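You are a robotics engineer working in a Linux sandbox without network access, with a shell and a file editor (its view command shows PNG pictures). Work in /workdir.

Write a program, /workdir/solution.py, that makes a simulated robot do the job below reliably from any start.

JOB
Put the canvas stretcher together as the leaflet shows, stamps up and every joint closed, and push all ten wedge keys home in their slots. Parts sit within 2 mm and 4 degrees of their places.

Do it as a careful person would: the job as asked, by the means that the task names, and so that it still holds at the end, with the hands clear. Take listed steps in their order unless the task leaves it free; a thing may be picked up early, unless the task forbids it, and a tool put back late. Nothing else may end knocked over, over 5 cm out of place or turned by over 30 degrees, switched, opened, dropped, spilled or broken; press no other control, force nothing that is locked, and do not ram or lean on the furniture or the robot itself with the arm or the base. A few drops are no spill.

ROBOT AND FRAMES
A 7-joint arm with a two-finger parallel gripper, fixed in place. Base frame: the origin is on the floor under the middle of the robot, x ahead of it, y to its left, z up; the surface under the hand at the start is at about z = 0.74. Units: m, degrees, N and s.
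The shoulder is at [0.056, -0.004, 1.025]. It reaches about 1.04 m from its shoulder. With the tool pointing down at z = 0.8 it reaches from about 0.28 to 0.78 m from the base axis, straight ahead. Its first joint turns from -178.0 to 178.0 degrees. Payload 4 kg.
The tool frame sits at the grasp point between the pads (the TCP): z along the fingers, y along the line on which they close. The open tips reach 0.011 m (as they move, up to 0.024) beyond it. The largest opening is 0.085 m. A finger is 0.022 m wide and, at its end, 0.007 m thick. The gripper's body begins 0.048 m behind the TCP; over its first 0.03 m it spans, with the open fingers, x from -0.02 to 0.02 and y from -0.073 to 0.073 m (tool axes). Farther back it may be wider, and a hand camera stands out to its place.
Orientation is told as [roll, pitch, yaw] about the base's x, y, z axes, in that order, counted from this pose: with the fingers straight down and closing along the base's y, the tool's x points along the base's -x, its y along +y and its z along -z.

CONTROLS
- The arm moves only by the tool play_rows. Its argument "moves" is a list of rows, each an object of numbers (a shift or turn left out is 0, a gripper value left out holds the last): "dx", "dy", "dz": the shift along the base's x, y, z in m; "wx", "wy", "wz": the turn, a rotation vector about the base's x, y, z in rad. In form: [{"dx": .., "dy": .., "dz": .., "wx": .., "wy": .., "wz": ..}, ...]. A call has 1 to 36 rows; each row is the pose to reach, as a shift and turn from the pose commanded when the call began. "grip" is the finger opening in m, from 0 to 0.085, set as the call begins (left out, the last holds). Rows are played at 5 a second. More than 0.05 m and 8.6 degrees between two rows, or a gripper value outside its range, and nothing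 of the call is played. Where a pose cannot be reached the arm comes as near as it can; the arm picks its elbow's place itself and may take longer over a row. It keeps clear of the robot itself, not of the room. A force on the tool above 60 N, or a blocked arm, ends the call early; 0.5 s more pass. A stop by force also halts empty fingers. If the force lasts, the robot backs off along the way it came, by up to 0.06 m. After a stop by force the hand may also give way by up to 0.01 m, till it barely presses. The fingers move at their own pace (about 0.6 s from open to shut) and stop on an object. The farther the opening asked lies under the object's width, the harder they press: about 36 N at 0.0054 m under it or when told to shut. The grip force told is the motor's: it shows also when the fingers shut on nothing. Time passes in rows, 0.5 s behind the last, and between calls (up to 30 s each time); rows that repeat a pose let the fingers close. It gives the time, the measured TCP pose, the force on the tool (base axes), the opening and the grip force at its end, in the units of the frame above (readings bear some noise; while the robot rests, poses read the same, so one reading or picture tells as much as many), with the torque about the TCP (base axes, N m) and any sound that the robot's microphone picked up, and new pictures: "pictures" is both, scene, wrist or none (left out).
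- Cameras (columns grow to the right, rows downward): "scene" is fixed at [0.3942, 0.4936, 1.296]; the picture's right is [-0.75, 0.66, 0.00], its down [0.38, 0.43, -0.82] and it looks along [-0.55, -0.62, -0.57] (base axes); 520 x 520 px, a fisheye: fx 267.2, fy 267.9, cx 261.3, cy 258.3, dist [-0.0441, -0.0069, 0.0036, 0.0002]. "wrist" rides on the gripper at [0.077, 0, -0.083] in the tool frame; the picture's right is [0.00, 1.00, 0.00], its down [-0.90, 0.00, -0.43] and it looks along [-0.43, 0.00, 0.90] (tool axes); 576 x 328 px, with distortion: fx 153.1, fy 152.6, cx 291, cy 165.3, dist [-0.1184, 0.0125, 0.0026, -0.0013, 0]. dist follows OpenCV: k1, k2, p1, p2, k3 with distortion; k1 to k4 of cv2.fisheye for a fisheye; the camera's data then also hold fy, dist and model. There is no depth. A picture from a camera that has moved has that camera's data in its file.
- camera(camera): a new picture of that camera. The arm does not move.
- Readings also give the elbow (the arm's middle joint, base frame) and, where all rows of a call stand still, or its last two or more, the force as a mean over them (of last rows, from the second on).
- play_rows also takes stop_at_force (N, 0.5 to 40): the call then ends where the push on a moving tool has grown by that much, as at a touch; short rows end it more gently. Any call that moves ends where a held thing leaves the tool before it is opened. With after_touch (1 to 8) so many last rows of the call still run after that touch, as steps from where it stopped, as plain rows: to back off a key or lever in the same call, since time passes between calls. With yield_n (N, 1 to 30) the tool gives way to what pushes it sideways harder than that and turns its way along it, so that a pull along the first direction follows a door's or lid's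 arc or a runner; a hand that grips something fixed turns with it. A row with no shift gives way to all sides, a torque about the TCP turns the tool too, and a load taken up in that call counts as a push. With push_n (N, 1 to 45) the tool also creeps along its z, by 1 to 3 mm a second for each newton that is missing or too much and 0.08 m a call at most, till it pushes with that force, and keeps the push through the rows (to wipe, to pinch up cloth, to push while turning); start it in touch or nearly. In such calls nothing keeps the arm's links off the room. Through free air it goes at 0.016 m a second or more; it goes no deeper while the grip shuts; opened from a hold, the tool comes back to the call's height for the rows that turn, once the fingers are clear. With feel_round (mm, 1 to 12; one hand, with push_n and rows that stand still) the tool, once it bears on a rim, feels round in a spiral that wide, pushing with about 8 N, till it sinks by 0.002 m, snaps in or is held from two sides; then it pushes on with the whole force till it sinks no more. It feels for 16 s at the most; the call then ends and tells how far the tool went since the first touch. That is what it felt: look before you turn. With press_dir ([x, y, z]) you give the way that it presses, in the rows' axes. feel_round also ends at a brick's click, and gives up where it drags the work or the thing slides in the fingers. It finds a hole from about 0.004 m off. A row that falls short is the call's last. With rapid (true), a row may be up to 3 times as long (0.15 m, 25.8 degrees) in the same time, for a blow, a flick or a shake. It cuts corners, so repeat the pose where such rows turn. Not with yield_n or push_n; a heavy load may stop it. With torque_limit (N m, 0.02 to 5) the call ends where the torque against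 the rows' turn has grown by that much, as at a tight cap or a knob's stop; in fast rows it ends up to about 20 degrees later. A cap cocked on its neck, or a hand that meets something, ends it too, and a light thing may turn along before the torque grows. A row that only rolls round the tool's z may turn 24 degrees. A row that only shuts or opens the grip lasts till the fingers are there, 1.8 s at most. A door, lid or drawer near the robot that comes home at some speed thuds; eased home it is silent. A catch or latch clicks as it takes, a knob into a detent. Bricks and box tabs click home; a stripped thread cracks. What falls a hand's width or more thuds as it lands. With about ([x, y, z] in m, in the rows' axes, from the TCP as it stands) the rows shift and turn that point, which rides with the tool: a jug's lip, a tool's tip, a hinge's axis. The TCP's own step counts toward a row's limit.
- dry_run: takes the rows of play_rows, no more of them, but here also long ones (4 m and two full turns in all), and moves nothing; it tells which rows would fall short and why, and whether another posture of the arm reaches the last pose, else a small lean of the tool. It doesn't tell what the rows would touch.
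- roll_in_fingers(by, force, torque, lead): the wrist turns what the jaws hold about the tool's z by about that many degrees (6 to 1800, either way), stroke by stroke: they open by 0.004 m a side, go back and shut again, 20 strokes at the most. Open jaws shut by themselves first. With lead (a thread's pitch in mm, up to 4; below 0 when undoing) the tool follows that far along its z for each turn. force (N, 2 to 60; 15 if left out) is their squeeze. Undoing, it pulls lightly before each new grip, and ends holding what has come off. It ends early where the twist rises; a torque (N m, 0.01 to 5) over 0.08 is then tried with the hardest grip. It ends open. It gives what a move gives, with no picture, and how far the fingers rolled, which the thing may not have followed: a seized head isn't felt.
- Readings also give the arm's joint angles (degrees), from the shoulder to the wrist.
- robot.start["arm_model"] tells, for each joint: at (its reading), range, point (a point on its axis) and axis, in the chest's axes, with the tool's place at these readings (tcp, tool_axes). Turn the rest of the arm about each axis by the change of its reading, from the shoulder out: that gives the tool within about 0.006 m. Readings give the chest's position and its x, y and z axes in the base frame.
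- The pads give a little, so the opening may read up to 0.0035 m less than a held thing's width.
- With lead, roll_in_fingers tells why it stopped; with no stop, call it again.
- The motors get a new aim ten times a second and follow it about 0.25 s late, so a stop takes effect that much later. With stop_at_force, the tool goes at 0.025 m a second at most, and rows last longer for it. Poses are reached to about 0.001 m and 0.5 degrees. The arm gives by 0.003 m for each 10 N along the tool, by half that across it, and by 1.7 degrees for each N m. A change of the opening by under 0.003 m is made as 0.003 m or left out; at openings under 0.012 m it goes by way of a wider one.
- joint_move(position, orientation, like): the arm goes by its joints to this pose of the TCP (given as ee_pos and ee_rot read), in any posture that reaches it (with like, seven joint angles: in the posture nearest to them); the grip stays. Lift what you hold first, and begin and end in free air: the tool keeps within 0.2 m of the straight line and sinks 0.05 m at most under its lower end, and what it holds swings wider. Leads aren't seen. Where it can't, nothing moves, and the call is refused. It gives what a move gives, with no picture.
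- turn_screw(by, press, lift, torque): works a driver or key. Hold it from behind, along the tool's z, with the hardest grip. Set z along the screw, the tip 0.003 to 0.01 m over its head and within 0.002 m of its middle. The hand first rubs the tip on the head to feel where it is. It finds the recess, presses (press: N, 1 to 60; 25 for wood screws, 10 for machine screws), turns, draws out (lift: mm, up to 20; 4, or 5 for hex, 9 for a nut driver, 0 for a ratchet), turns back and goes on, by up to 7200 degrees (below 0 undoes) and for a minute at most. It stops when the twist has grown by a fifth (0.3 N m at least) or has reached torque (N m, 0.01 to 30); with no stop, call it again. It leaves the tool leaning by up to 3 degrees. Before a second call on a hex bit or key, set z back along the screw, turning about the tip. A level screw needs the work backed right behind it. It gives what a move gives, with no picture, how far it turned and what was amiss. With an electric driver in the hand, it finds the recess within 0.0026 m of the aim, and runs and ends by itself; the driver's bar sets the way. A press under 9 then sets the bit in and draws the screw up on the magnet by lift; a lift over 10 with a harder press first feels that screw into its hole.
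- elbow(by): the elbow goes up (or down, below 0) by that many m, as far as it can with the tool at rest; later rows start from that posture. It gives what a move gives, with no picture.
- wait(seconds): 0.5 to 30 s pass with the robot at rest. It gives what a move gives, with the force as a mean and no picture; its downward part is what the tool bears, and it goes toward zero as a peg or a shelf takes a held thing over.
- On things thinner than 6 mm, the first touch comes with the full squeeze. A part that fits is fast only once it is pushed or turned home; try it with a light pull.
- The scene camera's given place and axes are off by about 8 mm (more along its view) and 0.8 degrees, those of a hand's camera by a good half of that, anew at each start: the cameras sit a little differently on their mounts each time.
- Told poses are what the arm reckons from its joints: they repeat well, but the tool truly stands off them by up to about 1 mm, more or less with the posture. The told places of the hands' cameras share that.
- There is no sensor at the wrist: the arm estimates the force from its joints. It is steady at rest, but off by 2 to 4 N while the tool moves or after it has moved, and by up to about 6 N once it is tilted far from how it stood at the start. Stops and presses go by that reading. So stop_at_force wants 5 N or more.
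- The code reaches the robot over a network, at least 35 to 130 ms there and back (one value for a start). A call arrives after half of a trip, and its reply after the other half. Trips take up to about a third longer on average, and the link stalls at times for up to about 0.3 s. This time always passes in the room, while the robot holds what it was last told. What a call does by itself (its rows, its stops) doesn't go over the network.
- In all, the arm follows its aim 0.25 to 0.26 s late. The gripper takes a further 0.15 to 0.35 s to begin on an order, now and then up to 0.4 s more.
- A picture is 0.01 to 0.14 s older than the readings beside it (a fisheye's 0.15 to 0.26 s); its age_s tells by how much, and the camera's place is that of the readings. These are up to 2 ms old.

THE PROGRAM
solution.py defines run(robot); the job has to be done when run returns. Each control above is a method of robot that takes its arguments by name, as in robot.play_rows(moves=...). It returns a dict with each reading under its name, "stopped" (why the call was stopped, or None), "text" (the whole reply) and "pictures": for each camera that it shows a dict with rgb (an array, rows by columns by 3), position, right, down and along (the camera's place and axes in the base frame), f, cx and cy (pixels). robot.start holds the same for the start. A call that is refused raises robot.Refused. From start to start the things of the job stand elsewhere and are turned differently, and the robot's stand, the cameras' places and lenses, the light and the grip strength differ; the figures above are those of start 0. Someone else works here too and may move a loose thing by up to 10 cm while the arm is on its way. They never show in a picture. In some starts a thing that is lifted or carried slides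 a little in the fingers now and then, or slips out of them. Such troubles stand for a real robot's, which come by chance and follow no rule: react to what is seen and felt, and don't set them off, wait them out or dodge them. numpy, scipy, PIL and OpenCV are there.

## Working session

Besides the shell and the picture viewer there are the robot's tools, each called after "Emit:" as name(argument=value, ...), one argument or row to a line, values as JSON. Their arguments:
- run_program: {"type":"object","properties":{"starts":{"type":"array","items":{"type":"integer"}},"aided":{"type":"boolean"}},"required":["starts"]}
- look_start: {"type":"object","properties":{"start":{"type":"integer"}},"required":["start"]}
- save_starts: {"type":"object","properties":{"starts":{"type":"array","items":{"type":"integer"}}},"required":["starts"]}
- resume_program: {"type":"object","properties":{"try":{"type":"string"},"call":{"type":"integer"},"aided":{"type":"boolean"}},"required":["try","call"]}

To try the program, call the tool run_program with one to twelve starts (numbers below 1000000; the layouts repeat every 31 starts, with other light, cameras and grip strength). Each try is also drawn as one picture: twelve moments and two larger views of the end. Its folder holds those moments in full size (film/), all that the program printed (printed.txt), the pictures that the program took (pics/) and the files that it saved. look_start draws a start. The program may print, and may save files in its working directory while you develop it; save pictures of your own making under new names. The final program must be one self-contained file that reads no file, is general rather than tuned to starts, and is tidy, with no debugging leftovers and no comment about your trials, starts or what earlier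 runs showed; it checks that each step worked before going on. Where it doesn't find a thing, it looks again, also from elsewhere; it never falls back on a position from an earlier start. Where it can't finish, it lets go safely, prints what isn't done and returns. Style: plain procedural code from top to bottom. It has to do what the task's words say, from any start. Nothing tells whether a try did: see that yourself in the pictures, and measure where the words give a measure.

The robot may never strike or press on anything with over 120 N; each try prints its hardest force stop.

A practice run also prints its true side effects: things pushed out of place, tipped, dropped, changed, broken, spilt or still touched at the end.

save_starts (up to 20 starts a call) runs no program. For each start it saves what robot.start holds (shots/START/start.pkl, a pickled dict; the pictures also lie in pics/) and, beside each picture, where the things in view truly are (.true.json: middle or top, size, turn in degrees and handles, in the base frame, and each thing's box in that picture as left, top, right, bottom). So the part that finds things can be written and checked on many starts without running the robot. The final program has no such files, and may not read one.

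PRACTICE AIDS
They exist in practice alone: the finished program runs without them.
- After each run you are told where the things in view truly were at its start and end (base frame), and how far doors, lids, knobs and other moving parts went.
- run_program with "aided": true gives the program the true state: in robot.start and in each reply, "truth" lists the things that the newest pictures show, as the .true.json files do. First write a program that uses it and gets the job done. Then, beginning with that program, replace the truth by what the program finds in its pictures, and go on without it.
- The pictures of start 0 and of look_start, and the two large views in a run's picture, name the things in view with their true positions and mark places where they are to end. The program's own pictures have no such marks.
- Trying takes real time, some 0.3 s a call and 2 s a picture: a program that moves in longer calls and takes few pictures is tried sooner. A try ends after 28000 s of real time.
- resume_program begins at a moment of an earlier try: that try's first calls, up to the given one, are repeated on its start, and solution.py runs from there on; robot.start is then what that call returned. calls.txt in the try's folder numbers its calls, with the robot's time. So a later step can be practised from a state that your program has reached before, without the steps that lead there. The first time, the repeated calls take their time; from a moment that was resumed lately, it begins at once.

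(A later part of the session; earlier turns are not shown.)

```bash
cd /workdir; sed -n 112,225p src/d_job.py; cat tk.py tr.py sheet.py; cat t1.py | head -40; ls runs
```

```text
def hold_pose(pose, hold):
    """TCP and tool axes that hold a part of this pose. A hold is (offset, turn, lean, opening, tip height)."""
    offset, turn, lean, opening, height = hold
    axes = orient(pose[2] + turn, lean)
    height += 0.011 * abs(axes[2, 0]) + opening / 2 * abs(axes[2, 1])
    middle = (height + max(height, BAR_TOP)) / 2
    tips = put(pose, (offset, 0, middle)) + axes[:, 2] * (height - middle) / axes[2, 2]
    return tips - finger_reach(opening) * axes[:, 2], axes


def choose_hold(bar, poses, height, offsets, rolls=(0.0,), turns=(0.0, np.pi)):
    """The easiest way to hold a bar at all of the poses, with room for the fingers at the first."""
    width = WIDTH[bar['kind']]
    fingers = np.array([(x, side * (width / 2 + y)) for x in (-0.011, 0, 0.011) for y in (0.004, 0.012) for side in (-1, 1)])
    options = []
    for rank, offset in enumerate(offsets):
        points = put(poses[0], fingers + (offset, 0))
        tips = height if fence_distance(points).min() > 0.004 else max(height, FENCE_TOP + 0.0025)
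        base = 0.08 * rank + 20 * (tips - height) + 400 * max(0, 0.003 - obstacle_distance(points, bar).min())
        for turn in turns:
            for forward in (0, 0.12, 0.24, 0.36, 0.48, 0.6, -0.12, -0.24):
                for left in rolls:
                    hold = (offset, turn, (forward, left), width, tips)
                    places = [hold_pose(pose, hold) for pose in poses]
                    worst = max(strain(p + UP * up, axes) for p, axes in places for up in (0, 0.035))
                    cost = (base + 1.5 * abs(forward) + 5 * abs(left) + 1.5 * worst + 10 * max(0, worst - 0.9)
                            + max(wound(p, pose[2] + turn) for (p, _), pose in zip(places, poses)))
                    options.append((cost, worst, hold))
    return min(options, key=lambda option: option[0])


def still_there(robot, bar):
    """Check from right above a bar that its edges are where they were."""
    view, shape = picture(robot), bar_edges(bar['kind'])
    shape = shape[in_sight(view, project(view, put(bar['pose'], shape[:, :3])))]
    if len(shape) < 10:
        return True
    pose, share = fit([view], bar['pose'], shape, BRIGHT, (5, 3))
    print('  check', np.round(relative(bar['pose'], pose) * (1000, 1000, 57.3), 1), round(share, 2), len(shape))
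    return share > 0.35 and abs(relative(bar['pose'], pose)[1]) < 0.003


def grasp_bar(robot, bar, hold):
    """Go down on a bar and shut the fingers. Tells whether they hold it."""
    point, axes = hold_pose(bar['pose'], hold)
    width = hold[3]
    down = axes[:, 2] / -axes[2, 2]
    opening = width + 0.011 + 0.03 * abs(hold[2][1])
    if not travel(robot, point - down * (0.805 - point[2]), axes, grip=float(opening)):
        recover(robot)
        return False
    if not still_there(robot, bar):
        print('  the bar has been moved')
        return False
    move(robot, point - down * (BAR_TOP + 0.005 - hold[4]), axes)
    if not feel(robot, point - tcp(), 7):
        grip(robot, 0)
        if -0.004 < now['opening'] - width < 0.002 + 0.02 * abs(hold[2][1]):
            return True
    print('  the bar is not between the fingers')
    let_go(robot, opening)
    return False


def let_go(robot, opening):
    grip(robot, opening)
    axes = tool()
    shift(robot, axes[:, 2] / axes[2, 2] * 0.03)
    rise(robot)


def holding(width):
    return now['opening'] > width - 0.005


def carry_bar(robot, bar, goal, hold):
    """Lift a bar, carry it low over the others and lay it down. Tells whether it got there."""
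    if not grasp_bar(robot, bar, hold):
        return False
    width, start = hold[3], bar['pose']
    point, axes = hold_pose(goal, hold)
    about = axes.T @ (np.array([*goal[:2], point[2]]) - point)
    shift(robot, UP * 0.04, step=0.015)
    arrived = holding(width) and travel(robot, point + UP * 0.04, axes, LENGTH[bar['kind']] / 2 + 0.005, 0.03, about)
    if arrived and holding(width):
        move(robot, point + UP * 0.024, axes)
    if not holding(width):
        print('  the bar has slipped out')
        bar['pose'] = np.array([*(tcp() + tool() @ about)[:2], heading_and_lean(tool())[0] - hold[1]])
        rise(robot, 0.85)
        return False
    if not arrived or feel(robot, -UP * 0.034) and tcp()[2] > point[2] + 0.009:
        print('  the bar cannot be laid down there')
        point, axes = hold_pose(start, hold)
        move(robot, np.array([*tcp()[:2], point[2] + 0.04]))
        travel(robot, point + UP * 0.04, axes, LENGTH[bar['kind']] / 2 + 0.005, 0.03, about)
        feel(robot, -UP * 0.05)
        let_go(robot, width + 0.012)
        return False
    bar['pose'] = np.array(goal, float)
    let_go(robot, width + 0.011 + 0.03 * abs(hold[2][1]))
    return True


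def carrying_hold(bar, goal):
    offsets = (0, 0.02, -0.02, 0.04, -0.04) + (0.06, -0.06) * (bar['kind'] == 'long')
    best = choose_hold(bar, [bar['pose'], goal], TABLE + 0.003, offsets)
    if best[1] > 0.9:
        best = choose_hold(bar, [bar['pose'], goal], TABLE + 0.003, offsets, (0, 0.1, -0.1, 0.2, -0.2, 0.3, -0.3))
    return best


import sys,re,glob
d=glob.glob(f'runs/{sys.argv[1]}*')[0]; a,b=int(sys.argv[2]),int(sys.argv[3])
n=0;last={}
for l in open(d+'/log.txt'):
    m=re.match(r'(\d+) ',l)
    if m: n=int(m.group(1))
    if l.startswith('   T'):
        it=[x.replace(', ',',') for x in re.findall(r'[a-z]\[[^\]]*\]\S*',l)]
        new=[x for x in it if x not in last]
        last={**{k:v for k,v in last.items() if n-v<12},**{x:n for x in it}}
        if a<=n<=b and new: print('      T',' '.join(new).replace('0.','.'))
    elif a<=n<=b:
        l=re.sub(r'shift<|move<|<set_keys?|<insert_key|<assemble|<run\b|<g\b|<seat_key','',l.rstrip()).replace(', ',',')
        l=re.sub(r' \[-?\d+(,-?\d+){6}\]','',l) if len(sys.argv)<5 else l
        l=re.sub(r'^(\d+) \d+\.\d ',r'\1 ',l)
        if 'PIC' not in l and 'run_up' not in l: print(l[:140])
import sys,re,glob,numpy as np
d=glob.glob(f'runs/{sys.argv[1]}*')[0]
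for arg in sys.argv[2:]:
    k,x,y,r=arg.split(','); x,y,r=float(x),float(y),float(r)
    last=None;out=[]
    for l in open(d+'/log.txt'):
        m=re.match(r'(\d+) (\d+\.\d)? ?(\S*)',l)
        if m and m.group(2): n=m.group(1);t=m.group(2);fn=m.group(3).replace('shift<','').replace('move<','').split('<')[0]
        if l.startswith('   T'):
            for kk,p,rest in re.findall(r'([a-z])\[([^\]]*)\](\S*)',l):
                p=eval(p)
                if kk==k and np.hypot(p[0]-x,p[1]-y)<r and (p,rest)!=last:
                    last=(p,rest); out.append(f'{n}:{fn}:{p[0]*1000:.0f},{p[1]*1000:.0f},{p[2]*1000-740:.0f},{rest}')
    print(arg,' '.join(out)); print()
import cv2,numpy as np,glob,sys
d=sys.argv[1]; a=int(sys.argv[2]); b=int(sys.argv[3]); cols=int(sys.argv[4]) if len(sys.argv)>4 else 3; sc=float(sys.argv[5]) if len(sys.argv)>5 else 1
fs=sorted(glob.glob(glob.glob(f'runs/{d}*')[0]+'/pics/*wrist.png'))[a:b]
ims=[]
for f in fs:
    im=cv2.resize(cv2.imread(f),None,fx=sc,fy=sc,interpolation=cv2.INTER_CUBIC); cv2.putText(im,f.split('/')[-1][:-10],(5,20),0,0.6,(0,255,255),2); ims.append(im)
while len(ims)%cols: ims.append(ims[0]*0)
cv2.imwrite('v/w.png',np.vstack([np.hstack(ims[i:i+cols]) for i in range(0,len(ims),cols)]))
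import sys,time,glob,json
exec(open('src/a_head.py').read()+open('src/b_vision.py').read())
import vis
def views_of(d,a=1,b=13): return [make_view(vis.load(f)) for f in sorted(glob.glob(d+'/pics/*wrist.png'))[a:b]]
NM={'long stretcher bar':'long','short stretcher bar':'short','crossbar':'cross','wedge key':'key'}
if __name__=='__main__':
  for d in sorted(glob.glob('runs/01[23]_*')):
    V=views_of(d); T=[t for t in json.load(open(d+'/truth.json')) if t['name'] in NM]
    world['mount']=np.zeros(7); t0=time.time()
    world['bench']=find_fence(V); t1=time.time(); world['leaflet']=find_leaflet(V)
    print(d,world['bench'].round(3),'sh',put(inverse(world['bench']),SHOULDER[:2]).round(3),'leaf',np.round(world['leaflet'],3))
    c=on_bench((0.175,-0.02,0))
    B=find_bars(V,c,(1.45,0.75)); t2=time.time(); K=find_keys(V,c,(1.45,0.75),0.002); t3=time.time()
    def show(p):
        t=min(T,key=lambda t:np.hypot(*(p['pose'][:2]-t['centre'][:2])));e=np.hypot(*(p['pose'][:2]-t['centre'][:2]))
        da=np.degrees(p['pose'][2])-t['yaw']-(90 if p['kind']=='key' else 0); da=(da+180)%360-180 if p['kind']=='key' else (da+90)%180-90
        return f"{p['kind'][0]}{p['score']:.2f}"+(f"({e*1000:.0f},{da:.0f})" if e<0.015 and NM[t['name']]==p['kind'] else f"FALSE{relative(world['bench'],p['pose']).round(2)}")
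    print('  ',' '.join(map(show,B+K)),'t %.1f %.1f %.1f'%(t1-t0,t2-t1,t3-t2))
002_start1
003_start1
004_start1
005_start1
006_start1
007_start1
008_start1
009_start1
010_start1
011_start1
012_start5
013_start0
013_start10
013_start11
013_start14
013_start15
013_start2
013_start3
013_start4
013_start6
013_start8
014_start1
014_start5
015_start1
015_start5
016_start1
016_start5
017_start1
018_start1
```

```bash
cd /workdir; ls runs/018_start1 runs/018_start1/film | head -60; grep '^##' runs/018_start1/log.txt | cut -c1-120 | head -150
```

```text
runs/018_start1:
calls.txt
film
film.png
log.txt
pics
printed.txt
solution.py
w_0000_set_keys.pkl
w_0002_set_key.pkl
w_0031_set_key.pkl
w_0059_set_key.pkl
w_0107_set_key.pkl
w_0146_set_key.pkl
w_0195_set_key.pkl
w_0300_set_key.pkl
w_0329_set_key.pkl
w_0377_set_key.pkl
w_0552_set_key.pkl
w_end.pkl

runs/018_start1/film:
00_0s.png
01_49s.png
02_100s.png
03_147s.png
04_215s.png
05_299s.png
06_414s.png
07_570s.png
08_781s.png
09_915s.png
10_1071s.png
11_1250s.png
## [0] key 1
## [4]   key at [ 0.4117  0.4068 -1.5763] shape 0.96 edges 0.89
## [13]   in the hand: -0.2 and 0.9 mm, 2.1 degrees off, edges 0.85
## [24]   at 4.2 mm the key is 4.9 mm in
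## [31]   key 1.3 mm short of home, -0.0 mm aside, 1.6 degrees
## [31] key 2
## [33]   key at [ 0.4638  0.4068 -1.5667] shape 0.96 edges 0.78
## [42]   in the hand: -0.6 and -0.4 mm, 1.8 degrees off, edges 0.87
## [52]   at 3.6 mm the key is 4.1 mm in
## [59]   key 1.1 mm short of home, 0.2 mm aside, 0.3 degrees
## [59] key 3
## [61]   key at [ 0.5158  0.4069 -1.5623] shape 0.94 edges 0.83
## [70]   in the hand: 0.2 and -0.4 mm, 1.5 degrees off, edges 0.84
## [81]   at 4.6 mm the key is 3.5 mm in
## [88]   key 1.0 mm short of home, -0.3 mm aside, -2.2 degrees
## [96]   key 0.3 mm short of home, -0.7 mm aside, -2.1 degrees
## [104]   key 0.9 mm short of home, -0.2 mm aside, -1.5 degrees
## [104] key 4
## [109]   key at [ 0.3957 -0.511   1.2179] shape 0.93 edges 0.98
## [118]   in the hand: 0.1 and -0.3 mm, 0.6 degrees off, edges 0.90
## [129]   at 4.2 mm the key is 4.2 mm in
## [135]   key 3.7 mm short of home, 1.2 mm aside, 0.5 degrees
## [140]   pinched to 67.3 mm
## [146]   key 0.9 mm short of home, 0.6 mm aside, 0.5 degrees
## [146] key 5
## [149]   key at [ 0.568   0.407  -1.5692] shape 0.96 edges 0.88
## [158]   in the hand: 0.1 and -0.1 mm, 2.0 degrees off, edges 0.90
## [169]   at 3.5 mm the key is 4.1 mm in
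## [175]   key 3.0 mm short of home, 0.1 mm aside, -0.1 degrees
## [179]   pinched to 67.3 mm
## [185]   key 0.8 mm short of home, -1.1 mm aside, -2.6 degrees
## [189]   pinched to 67.3 mm
## [195]   key 0.6 mm short of home, -0.5 mm aside, -1.1 degrees
## [195] key 6
## [197]   key at [ 0.4447 -0.5284  1.2262] shape 0.96 edges 0.99
## [204]   stopped: stopped in row 8: the held thing left the tool; the commanded pose is now the measured one
## [204]   the key has slipped out
## [225]   key at [ 0.4459 -0.4441  1.2304] shape 0.89 edges 0.77
## [231]   stopped: stopped in row 7: the held thing left the tool; the commanded pose is now the measured one
## [231]   the key has slipped out
## [252]   key at [ 0.4418 -0.3681  1.5209] shape 0.87 edges 0.79
## [261]   in the hand: -0.5 and -0.8 mm, -0.9 degrees off, edges 0.93
## [271]   at 4.2 mm the key is 1.7 mm in
## [282]   at 3.8 mm the key is 5.0 mm in
## [288]   key 4.5 mm short of home, 0.3 mm aside, -3.0 degrees
## [292]   pinched to 67.3 mm
## [298]   key 1.0 mm short of home, -0.8 mm aside, -2.0 degrees
## [298] key 7
## [302]   key at [ 0.6197  0.4068 -1.5669] shape 0.95 edges 0.87
## [312]   in the hand: -1.3 and 0.2 mm, 1.9 degrees off, edges 0.90
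## [322]   at 11.1 mm the key is 3.8 mm in
## [329]   key 1.4 mm short of home, -0.2 mm aside, 0.8 degrees
## [329] key 8
## [331]   key at [ 0.4935 -0.546   1.2287] shape 0.93 edges 1.00
## [340]   in the hand: -0.9 and -0.5 mm, 1.6 degrees off, edges 0.91
## [351]   at 10.0 mm the key is 3.9 mm in
## [358]   key 1.7 mm short of home, -0.8 mm aside, -5.4 degrees
## [366]   key 1.7 mm short of home, -1.2 mm aside, -6.1 degrees
## [374]   key 0.9 mm short of home, -0.1 mm aside, -1.3 degrees
## [374] key 9
## [379]   key at [ 0.5423 -0.5638  1.2214] shape 0.95 edges 0.98
## [379] fetching a key, hand turned by -90 and leaning by 9 degrees
## [393]   key at [ 0.4748 -0.132   1.0448] shape 0.91 edges 1.00
## [402]   in the hand: 1.0 and -0.1 mm, 1.0 degrees off, edges 0.94
## [413]   at 11.2 mm the key is 3.2 mm in
## [419]   key 5.3 mm short of home, 2.4 mm aside, 7.3 degrees
## [423]   pinched to 0.0 mm
## [429]   key 25.7 mm short of home, 4.2 mm aside, 6.8 degrees
## [433]   pinched to 40.5 mm
## [458]   key at [ 0.5249 -0.169  -1.5206] shape 0.91 edges 0.98
## [463]   the key is not between the fingers
## [468]   key at [ 0.5249 -0.1689 -1.5269] shape 0.92 edges 0.95
## [473]   the key is not between the fingers
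## [478]   key at [ 0.5247 -0.1689 -1.5253] shape 0.90 edges 0.98
## [478] fetching a key, hand turned by 180 and leaning by 0 degrees
## [483]   the key is not between the fingers
## [489]   key at [ 0.5139 -0.1675 -1.5257] shape 0.72 edges 0.66
## [498]   in the hand: 1.9 and -1.1 mm, -1.0 degrees off, edges 0.93
## [508]   at 11.5 mm the key is 3.1 mm in
## [514]   key 7.6 mm short of home, 5.3 mm aside, 1.5 degrees
## [518]   pinched to 40.8 mm
## [524]   key 8.3 mm short of home, 2.0 mm aside, 10.0 degrees
## [528]   pinched to 40.1 mm
## [534]   key 6.6 mm short of home, 1.9 mm aside, 7.1 degrees
## [538]   pinched to 40.1 mm
## [544]   key 5.0 mm short of home, 1.7 mm aside, 7.6 degrees
## [548]   pinched to 40.1 mm
## [552]   this key may not be quite home
## [552] key 10
## [554]   key at [ 0.591  -0.581   1.2255] shape 0.90 edges 0.95
## [554] fetching a key, hand turned by -90 and leaning by 18 degrees
## [568]   key at [ 0.4761 -0.1345  0.5569] shape 0.91 edges 1.00
## [577]   in the hand: 1.0 and -0.1 mm, 1.1 degrees off, edges 0.96
## [588]   at 10.8 mm the key is 3.2 mm in
## [594]   key 2.0 mm short of home, 1.7 mm aside, 2.3 degrees
## [598]   pinched to 67.3 mm
## [604]   key 0.3 mm short of home, 1.2 mm aside, 0.2 degrees
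```

View /workdir/start0/pics/000_scene.png

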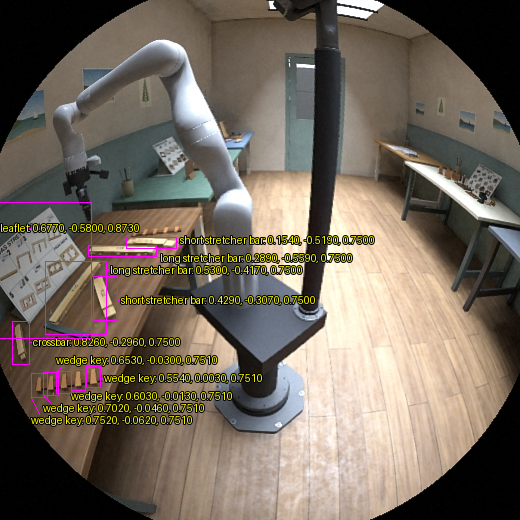

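```bash
cd /workdir; grep PIC runs/018_start1/log.txt | awk '{print NR, $1, $3}' | cut -c1-60 | sed 's/picture<//; s/<set_key.*//' | tr '\n' ';' | head -c 4000; ls runs/018_start1/pics | head -5; python sheet.py 018 0 6 2 1.3
```

```text
1 2 look_at<see_side;2 4 look_at<see_key;3 13 see_held_key<insert_key;4 24 find_slot<insert_key;5 31 look_at<see_side<seat_key;6 33 look_at<see_key;7 42 see_held_key<insert_key;8 52 find_slot<insert_key;9 59 look_at<see_side<seat_key;10 61 look_at<see_key;11 70 see_held_key<insert_key;12 81 find_slot<insert_key;13 88 look_at<see_side<seat_key;14 96 look_at<see_side<seat_key;15 104 look_at<see_side<seat_key;16 107 look_at<see_side;17 109 look_at<see_key;18 118 see_held_key<insert_key;19 129 find_slot<insert_key;20 135 look_at<see_side<seat_key;21 146 look_at<see_side<seat_key;22 149 look_at<see_key;23 158 see_held_key<insert_key;24 169 find_slot<insert_key;25 175 look_at<see_side<seat_key;26 185 look_at<see_side<seat_key;27 195 look_at<see_side<seat_key;28 197 look_at<see_key;29 209 high_view<survey;30 211 high_view<survey;31 213 high_view<survey;32 215 high_view<survey;33 217 high_view<survey;34 219 high_view<survey;35 221 high_view<survey;36 223 high_view<survey;37 225 look_at<see_key;38 236 high_view<survey;39 238 high_view<survey;40 240 high_view<survey;41 242 high_view<survey;42 244 high_view<survey;43 246 high_view<survey;44 248 high_view<survey;45 250 high_view<survey;46 252 look_at<see_key;47 261 see_held_key<insert_key;48 271 find_slot<insert_key;49 282 find_slot<insert_key;50 288 look_at<see_side<seat_key;51 298 look_at<see_side<seat_key;52 300 look_at<see_side;53 302 look_at<see_key;54 312 see_held_key<insert_key;55 322 find_slot<insert_key;56 329 look_at<see_side<seat_key;57 331 look_at<see_key;58 340 see_held_key<insert_key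;59 351 find_slot<insert_key;60 358 look_at<see_side<seat_key;61 366 look_at<see_side<seat_key;62 374 look_at<see_side<seat_key;63 377 look_at<see_side;64 379 look_at<see_key;65 393 look_at<see_key;66 402 see_held_key<insert_key;67 413 find_slot<insert_key;68 419 look_at<see_side<seat_key;69 429 look_at<see_side<seat_key;70 439 look_at<see_side<seat_key;71 442 high_view<survey;72 444 high_view<survey;73 446 high_view<survey;74 448 high_view<survey;75 450 high_view<survey;76 452 high_view<survey;77 454 high_view<survey;78 456 high_view<survey;79 458 look_at<see_key;80 468 look_at<see_key;81 478 look_at<see_key;82 489 look_at<see_key;83 498 see_held_key<insert_key;84 508 find_slot<insert_key;85 514 look_at<see_side<seat_key;86 524 look_at<see_side<seat_key;87 534 look_at<see_side<seat_key;88 544 look_at<see_side<seat_key;89 554 look_at<see_key;90 568 look_at<see_key;91 577 see_held_key<insert_key;92 588 find_slot<insert_key;93 594 look_at<see_side<seat_key;94 604 look_at<see_side<seat_key;286_wrist.json
286_wrist.png
288_wrist.json
288_wrist.png
298_wrist.json
```

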